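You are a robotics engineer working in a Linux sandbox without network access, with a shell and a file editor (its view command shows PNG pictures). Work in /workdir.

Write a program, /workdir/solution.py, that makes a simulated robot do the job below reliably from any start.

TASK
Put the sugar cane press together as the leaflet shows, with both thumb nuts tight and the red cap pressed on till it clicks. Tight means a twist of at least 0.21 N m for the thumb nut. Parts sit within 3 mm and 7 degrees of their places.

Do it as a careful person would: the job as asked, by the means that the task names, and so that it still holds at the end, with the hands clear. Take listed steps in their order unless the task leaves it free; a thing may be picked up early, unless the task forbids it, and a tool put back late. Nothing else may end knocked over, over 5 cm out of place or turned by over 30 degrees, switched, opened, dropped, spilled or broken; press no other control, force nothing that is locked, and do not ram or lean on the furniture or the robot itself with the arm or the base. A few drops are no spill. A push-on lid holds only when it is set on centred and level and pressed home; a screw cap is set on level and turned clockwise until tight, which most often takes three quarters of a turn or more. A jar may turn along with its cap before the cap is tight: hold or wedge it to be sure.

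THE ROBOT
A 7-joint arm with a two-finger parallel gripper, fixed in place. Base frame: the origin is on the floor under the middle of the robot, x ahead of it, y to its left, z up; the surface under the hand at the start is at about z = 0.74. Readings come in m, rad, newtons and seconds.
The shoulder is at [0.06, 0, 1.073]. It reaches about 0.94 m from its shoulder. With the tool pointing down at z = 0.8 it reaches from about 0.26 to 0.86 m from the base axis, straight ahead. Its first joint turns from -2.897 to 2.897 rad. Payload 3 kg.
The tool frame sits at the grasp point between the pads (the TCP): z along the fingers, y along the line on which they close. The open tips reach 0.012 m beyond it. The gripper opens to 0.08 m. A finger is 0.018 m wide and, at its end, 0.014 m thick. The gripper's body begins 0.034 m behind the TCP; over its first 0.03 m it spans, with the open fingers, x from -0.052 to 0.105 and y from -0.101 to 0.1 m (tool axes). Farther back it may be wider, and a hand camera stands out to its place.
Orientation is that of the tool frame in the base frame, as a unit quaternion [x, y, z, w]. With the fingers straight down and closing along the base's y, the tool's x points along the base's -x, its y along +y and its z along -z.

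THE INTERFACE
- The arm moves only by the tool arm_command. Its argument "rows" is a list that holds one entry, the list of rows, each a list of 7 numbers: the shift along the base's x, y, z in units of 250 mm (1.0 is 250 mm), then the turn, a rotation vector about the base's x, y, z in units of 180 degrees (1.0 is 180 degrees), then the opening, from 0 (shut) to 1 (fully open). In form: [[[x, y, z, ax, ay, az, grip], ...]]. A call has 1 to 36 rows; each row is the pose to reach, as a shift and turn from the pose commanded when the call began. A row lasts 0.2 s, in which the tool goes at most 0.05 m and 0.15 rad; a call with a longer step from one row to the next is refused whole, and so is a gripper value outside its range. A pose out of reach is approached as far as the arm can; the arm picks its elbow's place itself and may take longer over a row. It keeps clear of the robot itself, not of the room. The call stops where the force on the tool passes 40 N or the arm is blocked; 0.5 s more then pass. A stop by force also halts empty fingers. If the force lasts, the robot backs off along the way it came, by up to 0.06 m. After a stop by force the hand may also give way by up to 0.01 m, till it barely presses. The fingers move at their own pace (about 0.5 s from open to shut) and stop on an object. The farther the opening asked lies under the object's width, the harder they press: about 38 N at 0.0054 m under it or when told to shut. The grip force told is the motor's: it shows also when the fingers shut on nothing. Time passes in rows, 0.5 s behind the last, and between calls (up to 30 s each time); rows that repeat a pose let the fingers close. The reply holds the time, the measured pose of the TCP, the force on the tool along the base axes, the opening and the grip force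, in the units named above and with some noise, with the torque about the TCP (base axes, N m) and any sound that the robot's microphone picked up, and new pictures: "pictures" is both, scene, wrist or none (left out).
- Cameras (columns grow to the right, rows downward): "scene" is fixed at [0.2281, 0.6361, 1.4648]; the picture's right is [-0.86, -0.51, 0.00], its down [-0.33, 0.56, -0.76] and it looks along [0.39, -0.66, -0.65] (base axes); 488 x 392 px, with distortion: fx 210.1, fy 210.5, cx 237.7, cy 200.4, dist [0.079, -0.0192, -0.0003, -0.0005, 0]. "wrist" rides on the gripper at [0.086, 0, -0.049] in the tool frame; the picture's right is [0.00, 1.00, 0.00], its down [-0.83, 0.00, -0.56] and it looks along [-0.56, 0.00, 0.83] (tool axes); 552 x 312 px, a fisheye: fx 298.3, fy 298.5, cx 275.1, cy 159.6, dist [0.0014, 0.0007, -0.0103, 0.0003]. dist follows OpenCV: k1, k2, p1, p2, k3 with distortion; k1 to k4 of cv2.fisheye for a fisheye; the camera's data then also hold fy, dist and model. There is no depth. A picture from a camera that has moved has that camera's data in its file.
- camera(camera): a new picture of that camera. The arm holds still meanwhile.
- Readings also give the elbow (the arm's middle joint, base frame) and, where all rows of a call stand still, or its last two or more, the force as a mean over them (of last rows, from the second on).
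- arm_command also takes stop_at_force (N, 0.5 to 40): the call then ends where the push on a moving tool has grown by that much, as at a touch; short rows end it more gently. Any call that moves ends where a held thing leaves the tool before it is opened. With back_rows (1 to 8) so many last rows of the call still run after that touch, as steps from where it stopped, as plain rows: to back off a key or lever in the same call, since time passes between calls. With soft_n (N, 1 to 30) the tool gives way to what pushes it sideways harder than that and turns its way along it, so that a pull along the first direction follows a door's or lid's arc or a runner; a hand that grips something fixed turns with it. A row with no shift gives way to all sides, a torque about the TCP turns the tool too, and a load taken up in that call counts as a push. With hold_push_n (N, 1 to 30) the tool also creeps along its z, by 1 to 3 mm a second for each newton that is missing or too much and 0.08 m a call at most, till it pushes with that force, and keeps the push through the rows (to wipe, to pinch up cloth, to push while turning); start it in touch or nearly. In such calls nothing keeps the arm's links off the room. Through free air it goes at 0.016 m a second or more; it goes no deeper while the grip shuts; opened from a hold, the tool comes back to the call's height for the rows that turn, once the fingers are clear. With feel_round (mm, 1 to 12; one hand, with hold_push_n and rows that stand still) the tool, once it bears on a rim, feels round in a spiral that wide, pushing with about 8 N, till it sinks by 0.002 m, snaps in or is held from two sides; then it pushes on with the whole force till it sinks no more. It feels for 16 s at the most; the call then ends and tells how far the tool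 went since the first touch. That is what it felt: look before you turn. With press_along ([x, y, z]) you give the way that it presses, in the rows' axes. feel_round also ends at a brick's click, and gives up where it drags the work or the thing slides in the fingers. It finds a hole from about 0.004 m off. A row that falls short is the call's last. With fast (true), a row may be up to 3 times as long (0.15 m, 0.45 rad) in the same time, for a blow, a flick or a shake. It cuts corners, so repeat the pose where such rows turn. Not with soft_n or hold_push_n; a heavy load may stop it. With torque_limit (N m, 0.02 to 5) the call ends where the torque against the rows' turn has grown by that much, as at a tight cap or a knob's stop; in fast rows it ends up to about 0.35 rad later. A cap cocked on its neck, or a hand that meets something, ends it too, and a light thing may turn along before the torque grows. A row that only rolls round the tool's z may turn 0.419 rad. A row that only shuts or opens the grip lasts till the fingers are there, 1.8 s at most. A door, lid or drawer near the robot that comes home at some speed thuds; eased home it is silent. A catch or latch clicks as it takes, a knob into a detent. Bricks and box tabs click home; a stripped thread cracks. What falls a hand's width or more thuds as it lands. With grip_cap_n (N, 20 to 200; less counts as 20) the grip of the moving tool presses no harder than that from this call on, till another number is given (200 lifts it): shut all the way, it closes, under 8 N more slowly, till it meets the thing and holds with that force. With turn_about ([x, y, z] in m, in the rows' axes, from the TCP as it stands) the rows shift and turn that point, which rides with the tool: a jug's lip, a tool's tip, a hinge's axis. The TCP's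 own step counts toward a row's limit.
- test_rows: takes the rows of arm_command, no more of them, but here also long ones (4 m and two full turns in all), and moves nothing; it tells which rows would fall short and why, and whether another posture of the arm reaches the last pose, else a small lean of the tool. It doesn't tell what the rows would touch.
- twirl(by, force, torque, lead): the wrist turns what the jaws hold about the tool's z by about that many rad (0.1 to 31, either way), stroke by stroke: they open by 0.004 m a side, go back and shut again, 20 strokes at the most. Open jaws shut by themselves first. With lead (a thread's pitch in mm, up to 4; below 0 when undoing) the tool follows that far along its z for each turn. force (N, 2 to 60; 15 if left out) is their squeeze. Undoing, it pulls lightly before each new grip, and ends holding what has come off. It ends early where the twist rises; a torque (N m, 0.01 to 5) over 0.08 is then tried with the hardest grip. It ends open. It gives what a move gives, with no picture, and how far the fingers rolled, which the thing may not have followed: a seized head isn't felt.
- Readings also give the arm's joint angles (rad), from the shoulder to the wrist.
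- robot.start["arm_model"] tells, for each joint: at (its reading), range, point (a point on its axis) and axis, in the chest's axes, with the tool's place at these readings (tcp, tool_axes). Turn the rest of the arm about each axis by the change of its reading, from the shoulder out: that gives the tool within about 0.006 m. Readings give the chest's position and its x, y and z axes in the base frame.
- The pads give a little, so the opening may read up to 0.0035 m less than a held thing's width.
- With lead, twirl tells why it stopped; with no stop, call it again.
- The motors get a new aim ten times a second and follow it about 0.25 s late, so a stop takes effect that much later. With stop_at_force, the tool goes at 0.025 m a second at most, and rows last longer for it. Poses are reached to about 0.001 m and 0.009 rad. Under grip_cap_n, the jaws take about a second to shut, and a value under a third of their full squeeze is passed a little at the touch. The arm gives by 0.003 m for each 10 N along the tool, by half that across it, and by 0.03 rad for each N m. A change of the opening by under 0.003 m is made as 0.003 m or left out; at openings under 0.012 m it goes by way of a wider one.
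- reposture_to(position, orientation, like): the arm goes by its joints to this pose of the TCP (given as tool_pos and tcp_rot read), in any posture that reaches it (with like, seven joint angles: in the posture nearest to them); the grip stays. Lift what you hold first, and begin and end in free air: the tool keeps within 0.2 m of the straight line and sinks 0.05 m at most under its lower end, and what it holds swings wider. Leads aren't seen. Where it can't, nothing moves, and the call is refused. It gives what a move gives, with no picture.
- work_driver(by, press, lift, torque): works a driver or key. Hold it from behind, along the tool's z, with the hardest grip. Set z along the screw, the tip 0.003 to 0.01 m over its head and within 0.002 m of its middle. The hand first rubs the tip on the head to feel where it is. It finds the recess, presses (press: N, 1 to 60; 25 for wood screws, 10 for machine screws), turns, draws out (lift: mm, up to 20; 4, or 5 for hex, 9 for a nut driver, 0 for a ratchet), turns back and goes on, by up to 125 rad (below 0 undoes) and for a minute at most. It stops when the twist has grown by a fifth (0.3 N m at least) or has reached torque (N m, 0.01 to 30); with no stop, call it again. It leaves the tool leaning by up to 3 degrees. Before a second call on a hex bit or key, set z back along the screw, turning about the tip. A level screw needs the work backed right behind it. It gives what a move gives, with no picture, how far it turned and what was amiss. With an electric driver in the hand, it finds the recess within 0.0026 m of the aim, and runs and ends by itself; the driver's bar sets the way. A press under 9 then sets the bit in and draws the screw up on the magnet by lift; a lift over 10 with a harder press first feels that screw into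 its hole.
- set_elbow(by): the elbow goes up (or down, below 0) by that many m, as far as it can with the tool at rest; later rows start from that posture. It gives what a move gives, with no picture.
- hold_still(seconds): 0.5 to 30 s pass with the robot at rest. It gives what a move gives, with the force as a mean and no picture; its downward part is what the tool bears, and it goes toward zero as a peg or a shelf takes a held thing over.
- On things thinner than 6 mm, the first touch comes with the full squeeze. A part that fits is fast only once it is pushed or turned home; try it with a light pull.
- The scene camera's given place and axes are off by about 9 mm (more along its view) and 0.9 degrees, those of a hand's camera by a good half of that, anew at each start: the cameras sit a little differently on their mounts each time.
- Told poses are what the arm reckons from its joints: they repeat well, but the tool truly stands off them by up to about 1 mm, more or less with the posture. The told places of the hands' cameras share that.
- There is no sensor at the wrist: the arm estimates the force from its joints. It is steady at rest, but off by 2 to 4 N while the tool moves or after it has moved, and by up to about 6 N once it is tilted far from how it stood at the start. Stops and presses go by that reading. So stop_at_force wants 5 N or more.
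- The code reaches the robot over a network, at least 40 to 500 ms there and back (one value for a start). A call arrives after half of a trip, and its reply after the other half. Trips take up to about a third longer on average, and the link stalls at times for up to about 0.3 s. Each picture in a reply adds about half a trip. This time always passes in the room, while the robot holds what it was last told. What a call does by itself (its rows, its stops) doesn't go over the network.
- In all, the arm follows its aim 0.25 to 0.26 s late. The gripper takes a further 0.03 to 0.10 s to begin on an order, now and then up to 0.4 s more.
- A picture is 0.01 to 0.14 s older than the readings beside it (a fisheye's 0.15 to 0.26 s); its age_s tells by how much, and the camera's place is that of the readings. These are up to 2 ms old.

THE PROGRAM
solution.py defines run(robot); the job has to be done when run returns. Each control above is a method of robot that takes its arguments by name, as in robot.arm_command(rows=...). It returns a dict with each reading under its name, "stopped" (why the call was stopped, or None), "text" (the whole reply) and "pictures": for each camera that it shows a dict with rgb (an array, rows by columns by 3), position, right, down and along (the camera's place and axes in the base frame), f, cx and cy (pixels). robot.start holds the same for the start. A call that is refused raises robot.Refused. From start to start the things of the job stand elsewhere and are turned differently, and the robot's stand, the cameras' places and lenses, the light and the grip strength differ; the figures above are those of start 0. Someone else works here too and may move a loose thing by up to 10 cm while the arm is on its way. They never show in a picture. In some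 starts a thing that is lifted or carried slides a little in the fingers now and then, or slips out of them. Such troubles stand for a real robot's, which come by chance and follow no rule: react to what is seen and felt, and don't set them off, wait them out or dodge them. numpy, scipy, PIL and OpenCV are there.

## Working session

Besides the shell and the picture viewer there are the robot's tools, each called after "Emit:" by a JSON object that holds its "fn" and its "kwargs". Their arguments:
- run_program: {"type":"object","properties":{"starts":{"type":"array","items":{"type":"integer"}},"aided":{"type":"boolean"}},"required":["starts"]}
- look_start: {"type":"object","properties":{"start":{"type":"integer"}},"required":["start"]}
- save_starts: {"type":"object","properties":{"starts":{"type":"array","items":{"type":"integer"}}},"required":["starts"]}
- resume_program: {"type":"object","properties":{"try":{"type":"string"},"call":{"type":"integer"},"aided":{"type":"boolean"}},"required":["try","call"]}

Start 0 reads:
t: 0.0
tool_pos: [0.398, -0.2626, 1.0965]
tcp_rot: [0.0, 1.0, 0.001, -0.001]
contact_force: [0.0, 0.0, 0.0]
torque: [0.0, 0.0, 0.0]
gripper_width: 0.0799
grasp_force: 0.0
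joint angles: [-0.119, -0.436, -0.49, 2.398, -0.22, 1.143, -0.476]
elbow: [-0.0118, -0.0311, 1.3901]
chest position: [-0.0001, -0.0002, 1.073]
chest axes: [[1.0, 0.0, 0.0], [0.0, 1.0, 0.0], [0.0, 0.0, 1.0]]
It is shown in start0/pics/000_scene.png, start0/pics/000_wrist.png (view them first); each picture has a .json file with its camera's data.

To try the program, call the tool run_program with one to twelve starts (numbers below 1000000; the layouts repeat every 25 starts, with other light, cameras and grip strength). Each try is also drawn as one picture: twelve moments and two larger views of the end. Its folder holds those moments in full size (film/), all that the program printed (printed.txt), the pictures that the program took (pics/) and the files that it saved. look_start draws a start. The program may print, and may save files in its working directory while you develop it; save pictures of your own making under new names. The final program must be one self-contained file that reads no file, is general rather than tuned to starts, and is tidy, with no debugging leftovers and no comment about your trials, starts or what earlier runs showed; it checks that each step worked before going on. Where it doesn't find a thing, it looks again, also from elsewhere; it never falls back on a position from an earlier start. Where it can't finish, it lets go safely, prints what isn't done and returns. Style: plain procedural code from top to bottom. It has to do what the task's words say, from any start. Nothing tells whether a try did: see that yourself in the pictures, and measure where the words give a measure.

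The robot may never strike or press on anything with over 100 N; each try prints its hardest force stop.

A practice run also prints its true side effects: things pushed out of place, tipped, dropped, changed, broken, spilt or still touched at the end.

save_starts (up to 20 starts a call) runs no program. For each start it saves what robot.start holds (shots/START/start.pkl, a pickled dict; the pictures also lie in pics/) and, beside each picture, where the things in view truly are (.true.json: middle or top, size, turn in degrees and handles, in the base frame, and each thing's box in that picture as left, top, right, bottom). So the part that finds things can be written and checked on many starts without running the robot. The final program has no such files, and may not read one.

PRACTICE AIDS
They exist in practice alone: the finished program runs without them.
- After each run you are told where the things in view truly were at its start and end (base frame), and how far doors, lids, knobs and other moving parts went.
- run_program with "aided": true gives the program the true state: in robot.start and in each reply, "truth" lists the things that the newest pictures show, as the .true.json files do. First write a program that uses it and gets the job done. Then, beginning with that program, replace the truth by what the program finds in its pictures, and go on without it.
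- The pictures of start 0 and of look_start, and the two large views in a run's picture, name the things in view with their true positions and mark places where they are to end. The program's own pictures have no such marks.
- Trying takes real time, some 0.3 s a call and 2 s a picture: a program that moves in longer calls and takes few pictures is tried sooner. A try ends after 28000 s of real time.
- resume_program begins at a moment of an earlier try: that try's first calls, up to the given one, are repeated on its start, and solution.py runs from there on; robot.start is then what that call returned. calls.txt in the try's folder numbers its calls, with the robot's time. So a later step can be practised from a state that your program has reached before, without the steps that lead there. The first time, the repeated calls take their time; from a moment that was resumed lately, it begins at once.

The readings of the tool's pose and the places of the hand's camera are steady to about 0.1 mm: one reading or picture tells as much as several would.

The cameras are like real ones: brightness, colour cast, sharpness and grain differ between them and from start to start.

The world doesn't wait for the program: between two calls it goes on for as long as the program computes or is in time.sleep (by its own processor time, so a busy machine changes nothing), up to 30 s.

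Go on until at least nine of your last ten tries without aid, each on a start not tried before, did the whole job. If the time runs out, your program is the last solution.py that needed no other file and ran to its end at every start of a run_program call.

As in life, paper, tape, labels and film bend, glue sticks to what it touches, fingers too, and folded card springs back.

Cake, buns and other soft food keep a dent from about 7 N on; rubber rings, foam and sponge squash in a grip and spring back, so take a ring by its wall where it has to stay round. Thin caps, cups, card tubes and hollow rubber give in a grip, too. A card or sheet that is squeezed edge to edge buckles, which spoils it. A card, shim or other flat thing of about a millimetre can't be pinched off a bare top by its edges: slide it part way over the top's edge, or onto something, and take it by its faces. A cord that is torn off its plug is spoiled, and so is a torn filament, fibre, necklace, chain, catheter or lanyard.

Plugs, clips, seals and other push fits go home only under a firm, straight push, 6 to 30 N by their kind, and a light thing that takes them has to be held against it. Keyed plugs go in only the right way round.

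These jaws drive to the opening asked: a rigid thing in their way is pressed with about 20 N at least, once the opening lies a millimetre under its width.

```bash
cd /workdir; ls -laR . | head -50; cat start0/pics/*.json; nproc; free -g; python3 -c "import cv2, numpy, scipy; print(cv2.__version__, numpy.__version__, scipy.__version__)"; pip list 2>/dev/null
```

```text
.:
total 16
drwxr-xr-x  4 agent agent 4096 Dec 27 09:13 .
drwxr-xr-x 22 root  root  4096 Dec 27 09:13 ..
drwxr-xr-x  2 agent agent 4096 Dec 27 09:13 pics
drwxr-xr-x  3 agent agent 4096 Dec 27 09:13 start0

./pics:
total 8
drwxr-xr-x 2 agent agent 4096 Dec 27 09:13 .
drwxr-xr-x 4 agent agent 4096 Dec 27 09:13 ..

./start0:
total 12
drwxr-xr-x 3 agent agent 4096 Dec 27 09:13 .
drwxr-xr-x 4 agent agent 4096 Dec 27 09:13 ..
drwxr-xr-x 2 agent agent 4096 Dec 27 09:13 pics

./start0/pics:
total 568
drwxr-xr-x 2 agent agent   4096 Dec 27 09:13 .
drwxr-xr-x 3 agent agent   4096 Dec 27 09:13 ..
-rw-r--r-- 1 agent agent    278 Jan  1  1970 000_scene.json
-rw-r--r-- 1 agent agent 281839 Jan  1  1970 000_scene.png
-rw-r--r-- 1 agent agent    271 Jan  1  1970 000_wrist.json
-rw-r--r-- 1 agent agent 280626 Jan  1  1970 000_wrist.png
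{"position": [0.2281, 0.6361, 1.4648], "right": [-0.8597, -0.5108, 0.0], "down": [-0.3303, 0.5559, -0.7628], "along": [0.3896, -0.6558, -0.6466], "f": 210.1, "cx": 237.7, "cy": 200.4, "fy": 210.5, "dist": [0.079, -0.0192, -0.0003, -0.0005, 0], "model": "radial", "age_s": 0.032}{"position": [0.3116, -0.2624, 1.1459], "right": [-0.0013, 1.0, 0.0001], "down": [0.8269, 0.001, 0.5623], "along": [0.5623, 0.0009, -0.8269], "f": 298.3, "cx": 275.1, "cy": 159.6, "fy": 298.5, "dist": [0.0014, 0.0007, -0.0103, 0.0003], "model": "fisheye", "age_s": 0.187}2
               total        used        free      shared  buff/cache   available
Mem:               3           0           3           0           0           3
Swap:              0           0           0
4.12.0 2.3.5 1.16.1
```

View /workdir/start0/pics/000_scene.png

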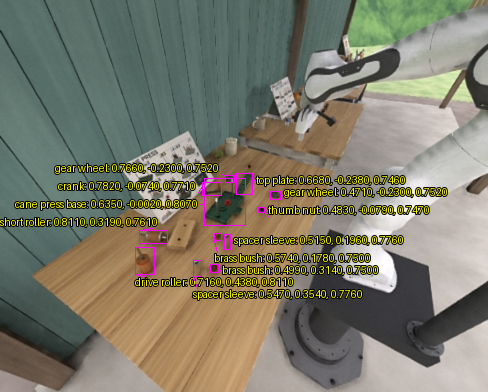

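View /workdir/start0/pics/000_wrist.png

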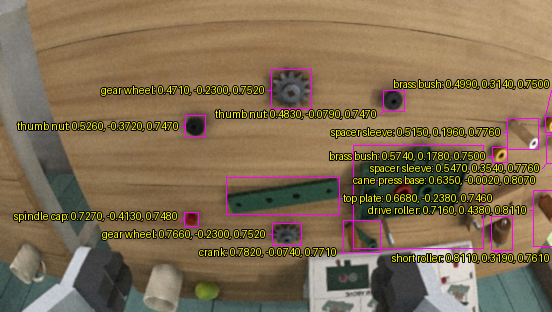

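Emit:
{"fn": "save_starts", "kwargs": {"starts": [0,1,2,3,4,5,6,7,8,9,10,11,12]}}

```text
shots/0: start.pkl, pics/000_scene.true.json, pics/000_wrist.true.json
shots/1: start.pkl, pics/000_scene.true.json, pics/000_wrist.true.json
shots/2: start.pkl, pics/000_scene.true.json, pics/000_wrist.true.json
shots/3: start.pkl, pics/000_scene.true.json, pics/000_wrist.true.json
shots/4: start.pkl, pics/000_scene.true.json, pics/000_wrist.true.json
shots/5: start.pkl, pics/000_scene.true.json, pics/000_wrist.true.json
shots/6: start.pkl, pics/000_scene.true.json, pics/000_wrist.true.json
shots/7: start.pkl, pics/000_scene.true.json, pics/000_wrist.true.json
shots/8: start.pkl, pics/000_scene.true.json, pics/000_wrist.true.json
shots/9: start.pkl, pics/000_scene.true.json, pics/000_wrist.true.json
shots/10: start.pkl, pics/000_scene.true.json, pics/000_wrist.true.json
shots/11: start.pkl, pics/000_scene.true.json, pics/000_wrist.true.json
shots/12: start.pkl, pics/000_scene.true.json, pics/000_wrist.true.json
```

Emit:
{"fn": "look_start", "kwargs": {"start": 1}}

```text
t: 0.0
tool_pos: [0.4593, 0.0224, 1.0559]
tcp_rot: [0.0, 1.0, 0.0, 0.0]
contact_force: [0.0, 0.0, 0.0]
torque: [0.0, 0.0, 0.0]
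gripper_width: 0.08
grasp_force: 0.0
joint angles: [0.044, -0.435, 0.01, 2.559, 0.005, 1.018, 0.051]
elbow: [0.0021, -0.0019, 1.394]
chest position: [-0.0, -0.0001, 1.0729]
chest axes: [[1.0, 0.0, 0.0], [0.0, 1.0, 0.0], [0.0, 0.0, 1.0]]
pictures: runs/002_start1/pics/000_scene.png, runs/002_start1/pics/000_wrist.png
```

```bash
cd /workdir; cat shots/0/pics/000_scene.true.json; echo; cat shots/0/pics/000_wrist.true.json; echo; python3 -c "
import pickle
d=pickle.load(open('shots/0/start.pkl','rb'))
for k,v in d.items():
    if k=='pictures':
        for c,p in v.items(): print(c,{a:(b if a!='rgb' else b.shape) for a,b in p.items()})
    else: print(k,v)
"; which gcc g++ cc clang; python3 -V; python3 -c "import matplotlib"; python3 -c "import torch"; python3 -c "import sklearn"; python3 -c "import numba"
```

```text
{"time_s": 0.0, "things": [{"name": "cane press base", "centre": [0.635, -0.002, 0.807], "size": [0.21, 0.148, 0.134], "yaw": -85.0, "tilt": 0, "foot_top_z": [0.74, 0.874], "box": [204, 178, 245, 225]}, {"name": "brass bush", "centre": [0.574, 0.178, 0.75], "size": [0.028, 0.028, 0.021], "yaw": 131.0, "tilt": 0, "foot_top_z": [0.74, 0.761], "box": [214, 233, 221, 240]}, {"name": "short roller", "centre": [0.811, 0.319, 0.761], "size": [0.044, 0.044, 0.116], "yaw": 112.0, "tilt": 90, "foot_top_z": [0.736, 0.787], "box": [139, 230, 167, 243]}, {"name": "spacer sleeve", "centre": [0.515, 0.196, 0.776], "size": [0.022, 0.022, 0.072], "yaw": 125.0, "tilt": 0, "foot_top_z": [0.74, 0.812], "box": [224, 234, 230, 249]}, {"name": "gear wheel", "centre": [0.471, -0.23, 0.752], "size": [0.055, 0.055, 0.024], "yaw": 119.0, "tilt": 0, "foot_top_z": [0.74, 0.764], "box": [270, 191, 280, 199]}, {"name": "brass bush", "centre": [0.499, 0.314, 0.75], "size": [0.028, 0.028, 0.021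], "yaw": 110.0, "tilt": 0, "foot_top_z": [0.74, 0.761], "box": [210, 264, 218, 272]}, {"name": "drive roller", "centre": [0.716, 0.438, 0.811], "size": [0.044, 0.044, 0.142], "yaw": -159.0, "tilt": 0, "foot_top_z": [0.74, 0.882], "box": [135, 247, 154, 274]}, {"name": "spacer sleeve", "centre": [0.547, 0.354, 0.776], "size": [0.022, 0.022, 0.072], "yaw": -108.0, "tilt": 0, "foot_top_z": [0.74, 0.812], "box": [193, 260, 201, 276]}, {"name": "gear wheel", "centre": [0.766, -0.23, 0.752], "size": [0.055, 0.055, 0.024], "yaw": 83.0, "tilt": 0, "foot_top_z": [0.74, 0.764], "box": [225, 175, 234, 182]}, {"name": "top plate", "centre": [0.668, -0.238, 0.746], "size": [0.194, 0.04, 0.012], "yaw": -79.0, "tilt": 0, "foot_top_z": [0.74, 0.752], "box": [236, 173, 252, 194]}, {"name": "crank", "centre": [0.782, -0.074, 0.771], "size": [0.106, 0.024, 0.062], "yaw": -134.0, "tilt": 0, "foot_top_z": [0.74, 0.802], "box": [202, 182, 221, 195]}, {"name": "thumb nut", "centre": [0.483, -0.079, 0.747], "size": [0.03, 0.03, 0.015], "yaw": 144.0, "tilt": 0, "foot_top_z": [0.74, 0.755], "box": [258, 207, 264, 212]}, {"name": "thumb nut", "centre": [0.526, -0.372, 0.747], "size": [0.03, 0.03, 0.015], "yaw": 39.0, "tilt": 0, "foot_top_z": [0.74, 0.755]}, {"name": "spindle cap", "centre": [0.727, -0.413, 0.748], "size": [0.022, 0.022, 0.017], "yaw": 29.0, "tilt": 0, "foot_top_z": [0.74, 0.757]}]}
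{"time_s": 0.0, "things": [{"name": "cane press base", "centre": [0.635, -0.002, 0.807], "size": [0.21, 0.148, 0.134], "yaw": -85.0, "tilt": 0, "foot_top_z": [0.74, 0.874], "box": [353, 145, 483, 248]}, {"name": "brass bush", "centre": [0.574, 0.178, 0.75], "size": [0.028, 0.028, 0.021], "yaw": 131.0, "tilt": 0, "foot_top_z": [0.74, 0.761], "box": [492, 147, 507, 162]}, {"name": "short roller", "centre": [0.811, 0.319, 0.761], "size": [0.044, 0.044, 0.116], "yaw": 112.0, "tilt": 90, "foot_top_z": [0.736, 0.787], "box": [491, 216, 512, 250]}, {"name": "spacer sleeve", "centre": [0.515, 0.196, 0.776], "size": [0.022, 0.022, 0.072], "yaw": 125.0, "tilt": 0, "foot_top_z": [0.74, 0.812], "box": [507, 118, 538, 149]}, {"name": "gear wheel", "centre": [0.471, -0.23, 0.752], "size": [0.055, 0.055, 0.024], "yaw": 119.0, "tilt": 0, "foot_top_z": [0.74, 0.764], "box": [271, 69, 311, 108]}, {"name": "brass bush", "centre": [0.499, 0.314, 0.75], "size": [0.028, 0.028, 0.021], "yaw": 110.0, "tilt": 0, "foot_top_z": [0.74, 0.761], "box": [545, 116, 558, 132]}, {"name": "drive roller", "centre": [0.716, 0.438, 0.811], "size": [0.044, 0.044, 0.142], "yaw": -159.0, "tilt": 0, "foot_top_z": [0.74, 0.882], "box": [533, 190, 573, 246]}, {"name": "spacer sleeve", "centre": [0.547, 0.354, 0.776], "size": [0.022, 0.022, 0.072], "yaw": -108.0, "tilt": 0, "foot_top_z": [0.74, 0.812], "box": [546, 135, 572, 163]}, {"name": "gear wheel", "centre": [0.766, -0.23, 0.752], "size": [0.055, 0.055, 0.024], "yaw": 83.0, "tilt": 0, "foot_top_z": [0.74, 0.764], "box": [272, 223, 301, 245]}, {"name": "top plate", "centre": [0.668, -0.238, 0.746], "size": [0.194, 0.04, 0.012], "yaw": -79.0, "tilt": 0, "foot_top_z": [0.74, 0.752], "box": [226, 177, 339, 214]}, {"name": "crank", "centre": [0.782, -0.074, 0.771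], "size": [0.106, 0.024, 0.062], "yaw": -134.0, "tilt": 0, "foot_top_z": [0.74, 0.802], "box": [343, 220, 380, 252]}, {"name": "thumb nut", "centre": [0.483, -0.079, 0.747], "size": [0.03, 0.03, 0.015], "yaw": 144.0, "tilt": 0, "foot_top_z": [0.74, 0.755], "box": [383, 90, 404, 111]}, {"name": "thumb nut", "centre": [0.526, -0.372, 0.747], "size": [0.03, 0.03, 0.015], "yaw": 39.0, "tilt": 0, "foot_top_z": [0.74, 0.755], "box": [185, 115, 205, 136]}, {"name": "spindle cap", "centre": [0.727, -0.413, 0.748], "size": [0.022, 0.022, 0.017], "yaw": 29.0, "tilt": 0, "foot_top_z": [0.74, 0.757], "box": [184, 212, 198, 226]}]}
stopped None
text t: 0.0
tool_pos: [0.398, -0.2626, 1.0965]
tcp_rot: [0.0, 1.0, 0.001, -0.001]
contact_force: [0.0, 0.0, 0.0]
torque: [0.0, 0.0, 0.0]
gripper_width: 0.0799
grasp_force: 0.0
joint angles: [-0.119, -0.436, -0.49, 2.398, -0.22, 1.143, -0.476]
elbow: [-0.0118, -0.0311, 1.3901]
chest position: [-0.0001, -0.0002, 1.073]
chest axes: [[1.0, 0.0, 0.0], [0.0, 1.0, 0.0], [0.0, 0.0, 1.0]]
t 0.0
tool_pos [0.398, -0.2626, 1.0965]
tcp_rot [0.0, 1.0, 0.001, -0.001]
contact_force [0.0, 0.0, 0.0]
torque [0.0, 0.0, 0.0]
gripper_width 0.0799
grasp_force 0.0
joint angles [-0.119, -0.436, -0.49, 2.398, -0.22, 1.143, -0.476]
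elbow [-0.0118, -0.0311, 1.3901]
chest position [-0.0001, -0.0002, 1.073]
chest axes [[1.0, 0.0, 0.0], [0.0, 1.0, 0.0], [0.0, 0.0, 1.0]]
scene {'position': array([0.2281, 0.6361, 1.4648]), 'right': array([-0.8597, -0.5108,  0.    ]), 'down': array([-0.3303,  0.5559, -0.7628]), 'along': array([ 0.3896, -0.6558, -0.6466]), 'f': 210.1, 'cx': 237.7, 'cy': 200.4, 'fy': 210.5, 'dist': array([ 0.079 , -0.0192, -0.0003, -0.0005,  0.    ]), 'model': 'radial', 'age_s': 0.032, 'rgb': (392, 488, 3)}
wrist {'position': array([ 0.3116, -0.2624,  1.1459]), 'right': array([-1.3e-03,  1.0e+00,  1.0e-04]), 'down': array([0.8269, 0.001 , 0.5623]), 'along': array([ 0.5623,  0.0009, -0.8269]), 'f': 298.3, 'cx': 275.1, 'cy': 159.6, 'fy': 298.5, 'dist': array([ 0.0014,  0.0007, -0.0103,  0.0003]), 'model': 'fisheye', 'age_s': 0.187, 'rgb': (312, 552, 3)}
arm_model {'at': [-0.11956, -0.43598, -0.49026, 2.39896, -0.21974, 1.14337, -0.47735], 'range': [[-2.86234, 2.86234], [-1.72788, 1.72788], [-2.86234, 2.86234], [0.10472, 3.03687], [-2.86234, 2.86234], [-0.57596, 3.12414], [-3.64774, 2.07694]], 'point': [[0.06, 0.0, 0.0], [0.06, 0.0, 0.0], [-0.0725, 0.0159, 0.2864], [-0.0116, -0.0305, 0.3172], [0.32, -0.2223, 0.2307], [0.32, -0.2223, 0.2307], [0.3981, -0.2626, 0.1236]], 'axis': [[0.0, 0.0, 1.0], [0.1192, 0.9929, 0.0], [-0.4194, 0.0504, 0.9064], [0.5289, 0.825, 0.1989], [0.8079, -0.4177, -0.4157], [0.4595, 0.8882, 0.0006], [-0.0009, 0.0011, -1.0]], 'slides': [False, False, False, False, False, False, False], 'tcp': [0.398, -0.2625, 0.0236], 'tool_axes': [[-1.0, 0.0002, 0.0009], [0.0002, 1.0, 0.0011], [-0.0009, 0.0011, -1.0]]}
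Python 3.13.15which: no gcc in (/usr/local/sbin:/usr/local/bin:/usr/sbin:/usr/bin:/sbin:/bin)
which: no g++ in (/usr/local/sbin:/usr/local/bin:/usr/sbin:/usr/bin:/sbin:/bin)
which: no cc in (/usr/local/sbin:/usr/local/bin:/usr/sbin:/usr/bin:/sbin:/bin)
which: no clang in (/usr/local/sbin:/usr/local/bin:/usr/sbin:/usr/bin:/sbin:/bin)
Traceback (most recent call last):
  File "<string>", line 1, in <module>
    import matplotlib
ModuleNotFoundError: No module named 'matplotlib'
Traceback (most recent call last):
  File "<string>", line 1, in <module>
    import torch
ModuleNotFoundError: No module named 'torch'
Traceback (most recent call last):
  File "<string>", line 1, in <module>
    import sklearn
ModuleNotFoundError: No module named 'sklearn'
Traceback (most recent call last):
  File "<string>", line 1, in <module>
    import numba
ModuleNotFoundError: No module named 'numba'
```

Emit:
{"fn": "save_starts", "kwargs": {"starts": [13,14,15,16,17,18,19,20,21,22,23,24]}}

```text
shots/13: start.pkl, pics/000_scene.true.json, pics/000_wrist.true.json
shots/14: start.pkl, pics/000_scene.true.json, pics/000_wrist.true.json
shots/15: start.pkl, pics/000_scene.true.json, pics/000_wrist.true.json
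shots/16: start.pkl, pics/000_scene.true.json, pics/000_wrist.true.json
shots/17: start.pkl, pics/000_scene.true.json, pics/000_wrist.true.json
shots/18: start.pkl, pics/000_scene.true.json, pics/000_wrist.true.json
shots/19: start.pkl, pics/000_scene.true.json, pics/000_wrist.true.json
shots/20: start.pkl, pics/000_scene.true.json, pics/000_wrist.true.json
shots/21: start.pkl, pics/000_scene.true.json, pics/000_wrist.true.json
shots/22: start.pkl, pics/000_scene.true.json, pics/000_wrist.true.json
shots/23: start.pkl, pics/000_scene.true.json, pics/000_wrist.true.json
shots/24: start.pkl, pics/000_scene.true.json, pics/000_wrist.true.json
```

View /workdir/runs/002_start1/pics/000_wrist.png

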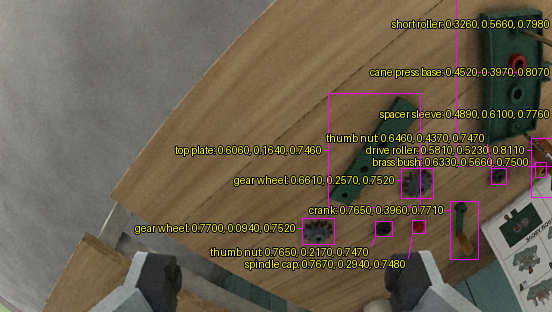

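```bash
cd /workdir; cat > tab.py <<'E'
import json,pickle,numpy as np
for s in range(25):
    d=pickle.load(open(f'shots/{s}/start.pkl','rb'))
    T=json.load(open(f'shots/{s}/pics/000_scene.true.json'))['things']
    b=[t for t in T if t['name']=='cane press base'][0]
    print(s,'tool',d['tool_pos'],'base',b['centre'],b['yaw'],b['size'],'scenecam',d['pictures']['scene']['position'],d['pictures']['scene']['rgb'].shape,d['pictures']['wrist']['rgb'].shape,d['pictures']['wrist']['f'], d['chest position'])
    a=np.radians(b['yaw']);R=np.array([[np.cos(a),np.sin(a)],[-np.sin(a),np.cos(a)]])
    print('   ',' | '.join(f"{t['name'].split()[0][:5]} {np.round(R@(np.array(t['centre'][:2])-b['centre'][:2])*1000).astype(int).tolist()} r{np.hypot(*t['centre'][:2]):.2f}"+(f" T{t['tilt']}" if t['tilt'] else '') for t in T if t is not b))
E
python3 tab.py
python3 - <<'E'
import pickle,cv2,numpy as np
ims=[]
for s in range(12):
    d=pickle.load(open(f'/workdir/shots/{s}/start.pkl','rb'))
    ims.append(cv2.resize(d['pictures']['scene']['rgb'][:,:,::-1],(488,392)))
cv2.imwrite('/workdir/pics/m.png',np.vstack([np.hstack(ims[i*4:i*4+4]) for i in range(3)]))
E
```

```text
0 tool [0.398, -0.2626, 1.0965] base [0.635, -0.002, 0.807] -85.0 [0.21, 0.148, 0.134] scenecam [0.2281 0.6361 1.4648] (392, 488, 3) (312, 552, 3) 298.3 [-0.0001, -0.0002, 1.073]
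    brass [-185, -45] r0.60 | short [-304, 203] r0.87 T90 | space [-208, -102] r0.55 | gear [213, -183] r0.52 | brass [-327, -108] r0.59 | drive [-431, 119] r0.84 | space [-362, -57] r0.65 | gear [239, 111] r0.80 | top [238, 12] r0.71 | crank [85, 140] r0.79 | thumb [63, -158] r0.49 | thumb [359, -141] r0.64 | spind [417, 56] r0.84
1 tool [0.4593, 0.0224, 1.0559] base [0.452, 0.397, 0.807] -162.0 [0.21, 0.148, 0.134] scenecam [0.2251 0.6457 1.4677] (392, 488, 3) (312, 552, 3) 298.3 [-0.0, -0.0001, 1.0729]
    brass [-224, -105] r0.85 | short [68, -200] r0.65 | space [141, -251] r0.64 | gear [-156, 198] r0.71 | brass [47, -352] r0.78 | drive [-162, -80] r0.78 | space [-101, -191] r0.78 | gear [-209, 386] r0.78 | top [-74, 269] r0.63 | crank [-297, 98] r0.86 | thumb [-197, 22] r0.78 | thumb [-242, 268] r0.80 | spind [-268, 195] r0.82
2 tool [0.4016, -0.2245, 1.11] base [0.646, 0.185, 0.807] -97.0 [0.21, 0.148, 0.134] scenecam [0.2256 0.4945 1.4685] (392, 488, 3) (312, 552, 3) 298.3 [-0.0, 0.0, 1.073]
    brass [-89, 114] r0.81 | short [-332, -247] r0.70 | space [-211, 0] r0.78 | gear [174, 90] r0.71 | brass [-348, -120] r0.79 | drive [32, -160] r0.51 | space [-157, -63] r0.70 | gear [300, -26] r0.59 | top [418, 110] r0.74 | crank [48, 135] r0.78 | thumb [256, 62] r0.68 | thumb [318, -199] r0.42 | spind [247, -111] r0.51
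3 tool [0.3192, 0.3168, 1.1567] base [0.636, 0.15, 0.807] -90.0 [0.21, 0.148, 0.134] scenecam [0.3998 0.4915 1.3089] (392, 488, 3) (312, 552, 3) 298.3 [0.0, -0.0001, 1.073]
    brass [-71, -118] r0.56 | short [-83, 133] r0.80 | space [-332, -40] r0.77 | gear [420, 61] r0.75 | brass [-247, 25] r0.77 | drive [-210, -93] r0.65 | space [-241, -164] r0.61 | gear [-35, -195] r0.48 | top [205, -118] r0.52 | crank [222, 147] r0.79 | thumb [230, 25] r0.67 | thumb [335, -84] r0.58 | spind [324, 103] r0.76
4 tool [0.4258, -0.1678, 1.0754] base [0.549, 0.076, 0.807] -115.0 [0.21, 0.148, 0.134] scenecam [ 0.0568 -0.4918  1.3116] (392, 488, 3) (312, 552, 3) 298.3 [0.0001, -0.0001, 1.073]
    brass [-63, 161] r0.72 | short [-187, 176] r0.81 | space [-184, -87] r0.62 | gear [148, 176] r0.66 | brass [-91, 205] r0.78 | drive [-144, -145] r0.55 | space [-366, 8] r0.82 | gear [0, 210] r0.74 | top [301, 128] r0.59 | crank [183, 316] r0.79 | thumb [355, 368] r0.84 | thumb [115, 450] r0.93 | spind [64, 249] r0.75
5 tool [0.4593, -0.0176, 1.1428] base [0.581, -0.285, 0.807] -146.0 [0.21, 0.148, 0.134] scenecam [ 0.0567 -0.6449  1.4689] (392, 488, 3) (312, 552, 3) 298.3 [-0.0, 0.0002, 1.0728]
    brass [-355, -75] r0.83 | short [-77, 139] r0.81 | space [-414, 45] r0.95 | gear [273, 317] r0.88 | brass [-49, -166] r0.54 | drive [-98, -217] r0.54 | space [-256, -171] r0.70 | gear [307, 119] r0.68 | top [286, 0] r0.56 | crank [98, 174] r0.77 | thumb [201, 80] r0.65 | thumb [176, -103] r0.48 | spind [318, 193] r0.75
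6 tool [0.5072, 0.0726, 1.0935] base [0.644, 0.077, 0.807] -86.0 [0.21, 0.148, 0.134] scenecam [0.2202 0.6415 1.469 ] (392, 488, 3) (312, 552, 3) 298.3 [0.0002, -0.0001, 1.0729]
    brass [-312, -71] r0.67 | short [-90, 135] r0.79 | space [-459, -1] r0.81 | gear [303, 137] r0.83 | brass [51, -187] r0.46 | drive [-4, -158] r0.49 | space [-233, -45] r0.66 | gear [140, -188] r0.47 | top [270, -62] r0.63 | crank [212, 49] r0.72 | thumb [224, 127] r0.80 | thumb [411, 17] r0.77 | spind [244, -224] r0.47
7 tool [0.3957, 0.0378, 1.1255] base [0.501, 0.19, 0.807] -82.0 [0.21, 0.148, 0.134] scenecam [ 0.2266 -0.6419  1.3113] (392, 488, 3) (312, 552, 3) 298.3 [-0.0001, -0.0002, 1.0729]
    brass [-206, 126] r0.73 | short [-73, 291] r0.84 | space [-46, 189] r0.73 | gear [296, 74] r0.62 | brass [-234, 19] r0.65 | drive [-278, 204] r0.83 | space [-318, 151] r0.80 | gear [453, 195] r0.79 | top [367, -66] r0.52 | crank [326, 202] r0.75 | thumb [48, 297] r0.82 | thumb [388, 95] r0.67 | spind [382, 229] r0.80
8 tool [0.3967, -0.1319, 1.082] base [0.654, 0.172, 0.807] 13.0 [0.21, 0.148, 0.134] scenecam [ 0.4008 -0.6387  1.3128] (392, 488, 3) (312, 552, 3) 298.3 [-0.0001, 0.0001, 1.0729]
    brass [179, 39] r0.86 | short [-96, 322] r0.67 | space [-40, 272] r0.70 | gear [-125, -138] r0.56 | brass [-158, 122] r0.54 | drive [115, 286] r0.85 | space [147, 445] r0.95 | gear [49, -276] r0.77 | top [-154, -288] r0.59 | crank [149, -270] r0.86 | thumb [156, -89] r0.83 | thumb [-13, -189] r0.68 | spind [86, -363] r0.83
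9 tool [0.4382, -0.1382, 1.0912] base [0.636, 0.1, 0.807] -90.0 [0.21, 0.148, 0.134] scenecam [ 0.0603 -0.4946  1.3132] (392, 488, 3) (312, 552, 3) 298.3 [-0.0001, -0.0, 1.073]
    brass [-9, -172] r0.48 | short [-398, 52] r0.85 | space [-150, -17] r0.67 | gear [134, -119] r0.52 | brass [61, 131] r0.77 | drive [-91, 149] r0.81 | space [-189, -147] r0.57 | gear [140, 132] r0.77 | top [273, -176] r0.49 | crank [282, -24] r0.64 | thumb [320, 94] r0.76 | thumb [236, 224] r0.87 | spind [447, -57] r0.68
10 tool [0.5305, -0.0074, 1.0646] base [0.48, -0.343, 0.807] 123.0 [0.21, 0.148, 0.134] scenecam [ 0.0557 -0.4963  1.4677] (392, 488, 3) (312, 552, 3) 298.3 [-0.0, 0.0002, 1.0731]
    brass [146, -157] r0.55 | short [29, -398] r0.80 | space [-17, -192] r0.70 | gear [-75, 382] r0.65 | brass [-167, -68] r0.77 | drive [60, -177] r0.63 | space [190, -123] r0.49 | gear [-218, 350] r0.78 | top [-39, 216] r0.59 | crank [-349, 300] r0.90 | thumb [-189, 25] r0.76 | thumb [-277, 186] r0.83 | spind [-240, 250] r0.79
11 tool [0.3747, -0.0712, 1.1378] base [0.67, 0.02, 0.807] 1.0 [0.21, 0.148, 0.134] scenecam [0.0567 0.4936 1.4697] (392, 488, 3) (312, 552, 3) 298.3 [0.0001, -0.0001, 1.073]
    brass [-85, 428] r0.73 | short [-122, 189] r0.58 | space [63, 148] r0.75 | gear [-200, -122] r0.48 | brass [-150, 280] r0.59 | drive [-39, 268] r0.69 | space [-12, 150] r0.68 | gear [-218, 102] r0.47 | top [-47, -175] r0.65 | crank [147, -184] r0.84 | thumb [-121, -294] r0.62 | thumb [104, -267] r0.82 | spind [-46, -271] r0.68
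12 tool [0.3324, -0.3535, 1.0815] base [0.634, 0.012, 0.807] -84.0 [0.21, 0.148, 0.134] scenecam [0.0547 0.4898 1.3124] (392, 488, 3) (312, 552, 3) 298.3 [0.0, 0.0002, 1.073]
    brass [-209, -134] r0.52 | short [-131, 152] r0.79 | space [-200, -27] r0.62 | gear [153, -151] r0.52 | brass [-337, 257] r0.93 | drive [-25, 160] r0.79 | space [-452, 173] r0.90 | gear [435, 33] r0.83 | top [294, -102] r0.63 | crank [179, 96] r0.76 | thumb [41, 133] r0.77 | thumb [276, 94] r0.80 | spind [167, -72] r0.60
13 tool [0.4252, 0.2721, 1.1144] base [0.499, 0.133, 0.807] -4.0 [0.21, 0.148, 0.134] scenecam [ 0.0553 -0.6386  1.3164] (392, 488, 3) (312, 552, 3) 298.3 [-0.0, 0.0002, 1.0729]
    brass [181, -35] r0.68 | short [154, 170] r0.73 | space [162, 363] r0.84 | gear [292, -415] r0.82 | brass [43, 217] r0.66 | drive [248, 87] r0.78 | space [-60, 173] r0.55 | gear [213, -298] r0.71 | top [105, -265] r0.60 | crank [241, -124] r0.73 | thumb [-1, -168] r0.49 | thumb [239, -198] r0.73 | spind [157, -189] r0.65
14 tool [0.4844, 0.2291, 1.0888] base [0.617, 0.041, 0.807] -86.0 [0.21, 0.148, 0.134] scenecam [ 0.4005 -0.6393  1.3117] (392, 488, 3) (312, 552, 3) 298.3 [-0.0001, 0.0, 1.073]
    brass [-345, 251] r0.93 | short [-20, 167] r0.79 | space [-281, -36] r0.65 | gear [-71, -144] r0.48 | brass [-381, 58] r0.77 | drive [-391, -19] r0.71 | space [-480, 133] r0.89 | gear [224, 142] r0.79 | top [323, -29] r0.67 | crank [353, 216] r0.91 | thumb [325, -171] r0.55 | thumb [130, 110] r0.74 | spind [296, 130] r0.81 | rolle [-244, 150] r0.81
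15 tool [0.4441, 0.291, 1.0837] base [0.636, 0.05, 0.807] -90.0 [0.21, 0.148, 0.134] scenecam [ 0.2228 -0.6407  1.4703] (392, 488, 3) (312, 552, 3) 298.3 [-0.0, -0.0, 1.0732]
    brass [-202, -110] r0.58 | short [-373, 78] r0.83 | space [-14, -133] r0.51 | gear [20, 136] r0.77 | brass [44, -123] r0.51 | drive [-396, -64] r0.73 | space [-207, -35] r0.65 | gear [483, -20] r0.75 | top [109, -264] r0.38 | crank [223, 148] r0.80 | thumb [374, 107] r0.81 | thumb [171, -44] r0.60 | spind [110, 135] r0.77
16 tool [0.3727, -0.0412, 1.0977] base [0.656, 0.002, 0.807] -87.0 [0.21, 0.148, 0.134] scenecam [ 0.0556 -0.6434  1.4691] (392, 488, 3) (312, 552, 3) 298.3 [-0.0001, 0.0, 1.073]
    brass [-351, -65] r0.67 | short [-273, 262] r0.95 | space [-59, 150] r0.81 | gear [1, -228] r0.43 | brass [17, 117] r0.77 | drive [-115, -145] r0.52 | space [-207, -139] r0.54 | gear [240, -291] r0.45 | top [230, -71] r0.64 | crank [347, -195] r0.60 | thumb [248, 138] r0.84 | thumb [296, 76] r0.80 | spind [160, 51] r0.73
17 tool [0.5062, -0.0071, 1.0765] base [0.582, 0.167, 0.807] -15.0 [0.21, 0.148, 0.134] scenecam [0.2206 0.6389 1.3122] (392, 488, 3) (312, 552, 3) 298.3 [0.0001, 0.0002, 1.0731]
    brass [21, 259] r0.79 | short [63, 404] r0.92 | space [-83, 175] r0.65 | gear [-5, -399] r0.52 | brass [183, 59] r0.79 | drive [-185, 132] r0.55 | space [-54, 269] r0.74 | gear [393, -327] r0.91 | top [63, -230] r0.59 | crank [218, -140] r0.76 | thumb [241, -331] r0.76 | thumb [139, -401] r0.66 | spind [175, -294] r0.69
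18 tool [0.5154, 0.0235, 1.1493] base [0.706, 0.095, 0.807] 4.0 [0.21, 0.148, 0.134] scenecam [0.2237 0.6412 1.4701] (392, 488, 3) (312, 552, 3) 298.3 [-0.0002, -0.0001, 1.0731]
    brass [-43, 316] r0.76 | short [-113, 196] r0.65 | space [-33, 393] r0.81 | gear [-13, -132] r0.70 | brass [-171, -38] r0.54 | drive [-174, 324] r0.65 | space [-80, 270] r0.71 | gear [-105, -316] r0.66 | top [-271, -231] r0.48 | crank [15, -267] r0.76 | thumb [-236, 6] r0.48 | thumb [7, -432] r0.82 | spind [87, -242] r0.82
19 tool [0.4734, 0.194, 1.1237] base [0.522, 0.017, 0.807] 178.0 [0.21, 0.148, 0.134] scenecam [0.0589 0.6428 1.4729] (392, 488, 3) (312, 552, 3) 298.3 [-0.0001, -0.0002, 1.073]
    brass [5, -347] r0.64 | short [-95, -205] r0.66 | space [-47, -108] r0.59 | gear [-268, 158] r0.80 | brass [-56, -267] r0.65 | drive [-234, -365] r0.86 | space [-144, -264] r0.73 | gear [-186, 37] r0.71 | top [-134, 230] r0.68 | crank [-239, -84] r0.77 | thumb [-275, 303] r0.84 | thumb [-361, 218] r0.90 | spind [-267, 249] r0.82
20 tool [0.3744, -0.1808, 1.1501] base [0.634, 0.103, 0.807] -88.0 [0.21, 0.148, 0.134] scenecam [ 0.0567 -0.492   1.3112] (392, 488, 3) (312, 552, 3) 298.3 [-0.0001, -0.0002, 1.073]
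    brass [114, -173] r0.47 | short [-376, -100] r0.71 | space [-144, -131] r0.55 | gear [318, 64] r0.74 | brass [-52, 126] r0.77 | drive [-421, 24] r0.83 | space [-224, 31] r0.73 | gear [387, 176] r0.87 | top [348, -214] r0.50 | crank [144, 139] r0.78 | thumb [208, -165] r0.49 | thumb [364, -67] r0.64 | spind [168, 15] r0.66
21 tool [0.4713, -0.21, 1.1036] base [0.638, 0.098, 0.807] -94.0 [0.21, 0.148, 0.134] scenecam [0.0589 0.4918 1.4712] (392, 488, 3) (312, 552, 3) 298.3 [-0.0001, 0.0, 1.0729]
    brass [145, 82] r0.71 | short [-380, 163] r0.95 | space [-147, 79] r0.77 | gear [329, 202] r0.85 | brass [-275, -77] r0.69 | drive [-474, 7] r0.89 | space [-236, -172] r0.59 | gear [13, 157] r0.80 | top [67, -186] r0.45 | crank [234, 111] r0.75 | thumb [162, -85] r0.55 | thumb [158, 180] r0.81 | spind [322, 11] r0.67
22 tool [0.404, -0.1901, 1.1224] base [0.727, 0.033, 0.807] 106.0 [0.21, 0.148, 0.134] scenecam [0.0555 0.6407 1.4718] (392, 488, 3) (312, 552, 3) 298.3 [0.0001, -0.0001, 1.0732]
    brass [250, 21] r0.69 | short [176, 121] r0.59 | space [317, -124] r0.85 | gear [-40, 180] r0.57 | brass [58, 140] r0.58 | drive [316, -13] r0.74 | space [158, 278] r0.43 | gear [-201, 28] r0.77 | top [-406, 301] r0.70 | crank [-150, 272] r0.54 | thumb [-466, 143] r0.85 | thumb [-407, -12] r0.92 | spind [-343, 211] r0.71
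23 tool [0.329, 0.3564, 1.0946] base [0.501, 0.151, 0.807] -179.0 [0.21, 0.148, 0.134] scenecam [ 0.0548 -0.4937  1.4685] (392, 488, 3) (312, 552, 3) 298.3 [0.0, -0.0001, 1.0731]
    brass [-105, -283] r0.74 | short [-153, -128] r0.71 | space [-170, 11] r0.69 | gear [-266, 144] r0.77 | brass [52, -134] r0.53 | drive [-290, -318] r0.92 | space [-85, -185] r0.67 | gear [15, 393] r0.55 | top [-73, 516] r0.69 | crank [-355, 291] r0.87 | thumb [-7, 157] r0.51 | thumb [-395, 359] r0.92 | spind [-65, 160] r0.57
24 tool [0.4425, -0.0852, 1.1001] base [0.672, 0.001, 0.807] -33.0 [0.21, 0.148, 0.134] scenecam [ 0.2283 -0.4944  1.3106] (392, 488, 3) (312, 552, 3) 298.3 [-0.0, 0.0002, 1.0729]
    brass [-173, 94] r0.60 | short [-319, 83] r0.51 | space [-243, 45] r0.52 | gear [-40, -297] r0.53 | brass [-389, 196] r0.59 | drive [-136, 154] r0.67 T90 | space [-219, -94] r0.44 | gear [176, -283] r0.74 | top [58, -268] r0.63 | crank [173, -143] r0.77 | thumb [273, -257] r0.84 | thumb [264, -373] r0.83 | spind [303, -100] r0.91
```

View /workdir/pics/m.png

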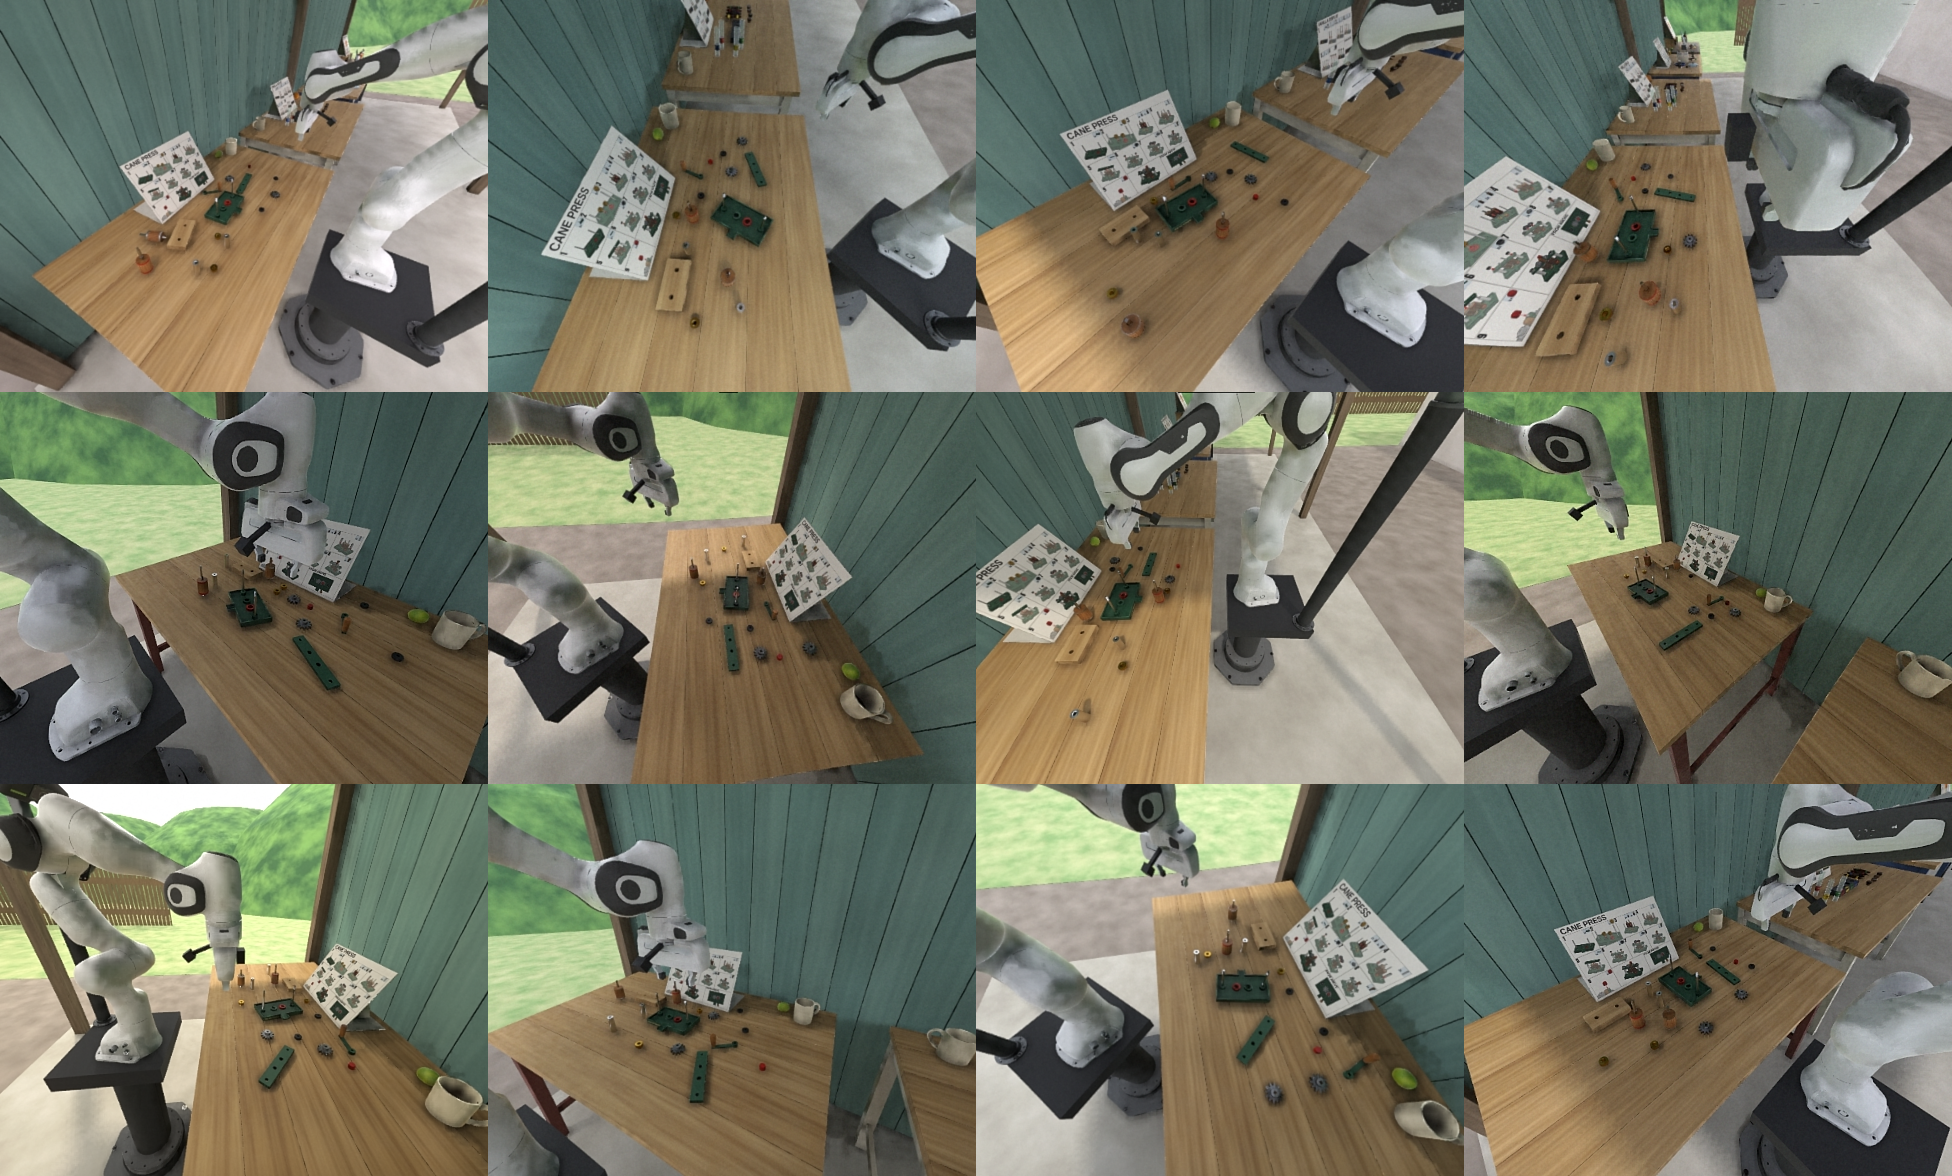

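```bash
cd /workdir; python3 - <<'E'
import json,glob
seen={}
for s in range(25):
  for c in ('scene','wrist'):
    for t in json.load(open(f'shots/{s}/pics/000_{c}.true.json'))['things']:
        k=(t['name'],tuple(t['size']),t['tilt'],tuple(t['foot_top_z']))
        seen.setdefault(k,set()).add(s)
        if set(t)-{'name','centre','size','yaw','tilt','foot_top_z','box'}: print(t)
for k,v in sorted(seen.items()): print(k,sorted(v))
E
cat > geo.py <<'E'
import numpy as np, cv2, json, pickle
def rays(p,uv):
    uv=np.asarray(uv,float).reshape(-1,1,2)
    K=np.array([[p['f'],0,p['cx']],[0,p.get('fy',p['f']),p['cy']],[0,0,1.]])
    if p['model']=='fisheye':
        x=(uv[:,0,0]-p['cx'])/p['f'];y=(uv[:,0,1]-p['cy'])/p['fy']
        td=np.hypot(x,y)+1e-12;t=td.copy();k=p['dist']
        for i in range(8): t=td/(1+k[0]*t**2+k[1]*t**4+k[2]*t**6+k[3]*t**8)
        d=np.c_[x/td*np.sin(t),y/td*np.sin(t),np.cos(t)]
    else:
        n=cv2.undistortPoints(uv,K,np.array(p['dist'],float))[:,0];d=np.c_[n,np.ones(len(n))]
    R=np.array([p['right'],p['down'],p['along']]);d=d@R
    return d/np.linalg.norm(d,axis=1)[:,None]
def onz(p,uv,z):
    d=rays(p,uv);c=np.array(p['position']);return c+d*((z-c[2])/d[:,2])[:,None]
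def proj(p,P):
    P=np.asarray(P,float);sh=P.shape[:-1]
    R=np.array([p['right'],p['down'],p['along']]);q=(P.reshape(-1,3)-np.array(p['position']))@R.T
    k=p['dist']
    if p['model']=='fisheye':
        r=np.hypot(q[:,0],q[:,1])+1e-12;t=np.arctan2(r,q[:,2]);td=t*(1+k[0]*t**2+k[1]*t**4+k[2]*t**6+k[3]*t**8)
        x=q[:,0]/r*td;y=q[:,1]/r*td
    else:
        x=q[:,0]/q[:,2];y=q[:,1]/q[:,2];r2=x*x+y*y;s=1+k[0]*r2+k[1]*r2*r2+k[4]*r2**3
        x,y=x*s+2*k[2]*x*y+k[3]*(r2+2*x*x),y*s+k[2]*(r2+2*y*y)+2*k[3]*x*y
    return np.stack([x*p['f']+p['cx'],y*p['fy']+p['cy']],-1).reshape(*sh,2)
def load(fn):
    p=json.load(open(fn[:-4]+'.json'));p['rgb']=cv2.imread(fn)[:,:,::-1].copy();return p
E
python3 - <<'E'
import sys;sys.path.insert(0,'/workdir')
from geo import *
p=pickle.load(open('/workdir/shots/0/start.pkl','rb'))['pictures']['scene']
print(onz(p,[(163,223),(218,183),(180,235)],0.74))
cv2.imwrite('/workdir/pics/m.png',cv2.resize(p['rgb'][120:290,110:300,::-1],None,fx=5,fy=5,interpolation=cv2.INTER_CUBIC))
E
```

```text
('brass bush', (0.028, 0.028, 0.021), 0, (0.74, 0.761)) [0, 1, 2, 3, 4, 5, 6, 7, 8, 9, 10, 11, 12, 13, 14, 15, 16, 17, 18, 19, 20, 21, 22, 23, 24]
('cane press base', (0.21, 0.148, 0.134), 0, (0.74, 0.874)) [0, 1, 2, 3, 4, 5, 6, 7, 8, 9, 10, 11, 12, 13, 14, 15, 16, 17, 18, 19, 20, 21, 22, 23, 24]
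('crank', (0.106, 0.024, 0.062), 0, (0.74, 0.802)) [0, 1, 2, 3, 4, 5, 6, 7, 8, 9, 10, 11, 12, 13, 14, 15, 16, 17, 18, 19, 20, 21, 22, 23, 24]
('drive roller', (0.044, 0.044, 0.142), 0, (0.74, 0.882)) [0, 1, 2, 3, 4, 5, 6, 7, 8, 9, 10, 11, 12, 13, 14, 15, 16, 17, 18, 19, 20, 21, 22, 23]
('drive roller', (0.044, 0.044, 0.142), 90, (0.736, 0.787)) [24]
('gear wheel', (0.055, 0.055, 0.024), 0, (0.74, 0.764)) [0, 1, 2, 3, 4, 5, 6, 7, 8, 9, 10, 11, 12, 13, 14, 15, 16, 17, 18, 19, 20, 21, 22, 23, 24]
('roller holder', (0.15, 0.08, 0.026), 0, (0.74, 0.766)) [14]
('short roller', (0.044, 0.044, 0.116), 0, (0.74, 0.856)) [1, 2, 3, 4, 5, 6, 7, 8, 9, 10, 11, 12, 13, 14, 15, 16, 17, 18, 19, 20, 21, 22, 23, 24]
('short roller', (0.044, 0.044, 0.116), 90, (0.736, 0.787)) [0]
('spacer sleeve', (0.022, 0.022, 0.072), 0, (0.74, 0.812)) [0, 1, 2, 3, 4, 5, 6, 7, 8, 9, 10, 11, 12, 13, 14, 15, 16, 17, 18, 19, 20, 21, 22, 23, 24]
('spindle cap', (0.022, 0.022, 0.017), 0, (0.74, 0.757)) [0, 1, 2, 3, 4, 5, 6, 7, 8, 9, 10, 11, 12, 13, 14, 15, 16, 17, 18, 19, 20, 21, 22, 23, 24]
('thumb nut', (0.03, 0.03, 0.015), 0, (0.74, 0.755)) [0, 1, 2, 3, 4, 5, 6, 7, 8, 9, 10, 11, 12, 13, 14, 15, 16, 17, 18, 19, 20, 21, 22, 23, 24]
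('top plate', (0.194, 0.04, 0.012), 0, (0.74, 0.752)) [0, 1, 2, 3, 4, 5, 6, 7, 8, 9, 10, 11, 12, 13, 14, 15, 16, 17, 18, 19, 20, 21, 22, 23, 24]
[[ 0.88240484  0.22069561  0.74      ]
 [ 0.84575168 -0.17590818  0.74      ]
 [ 0.76386047  0.23565483  0.74      ]]
```

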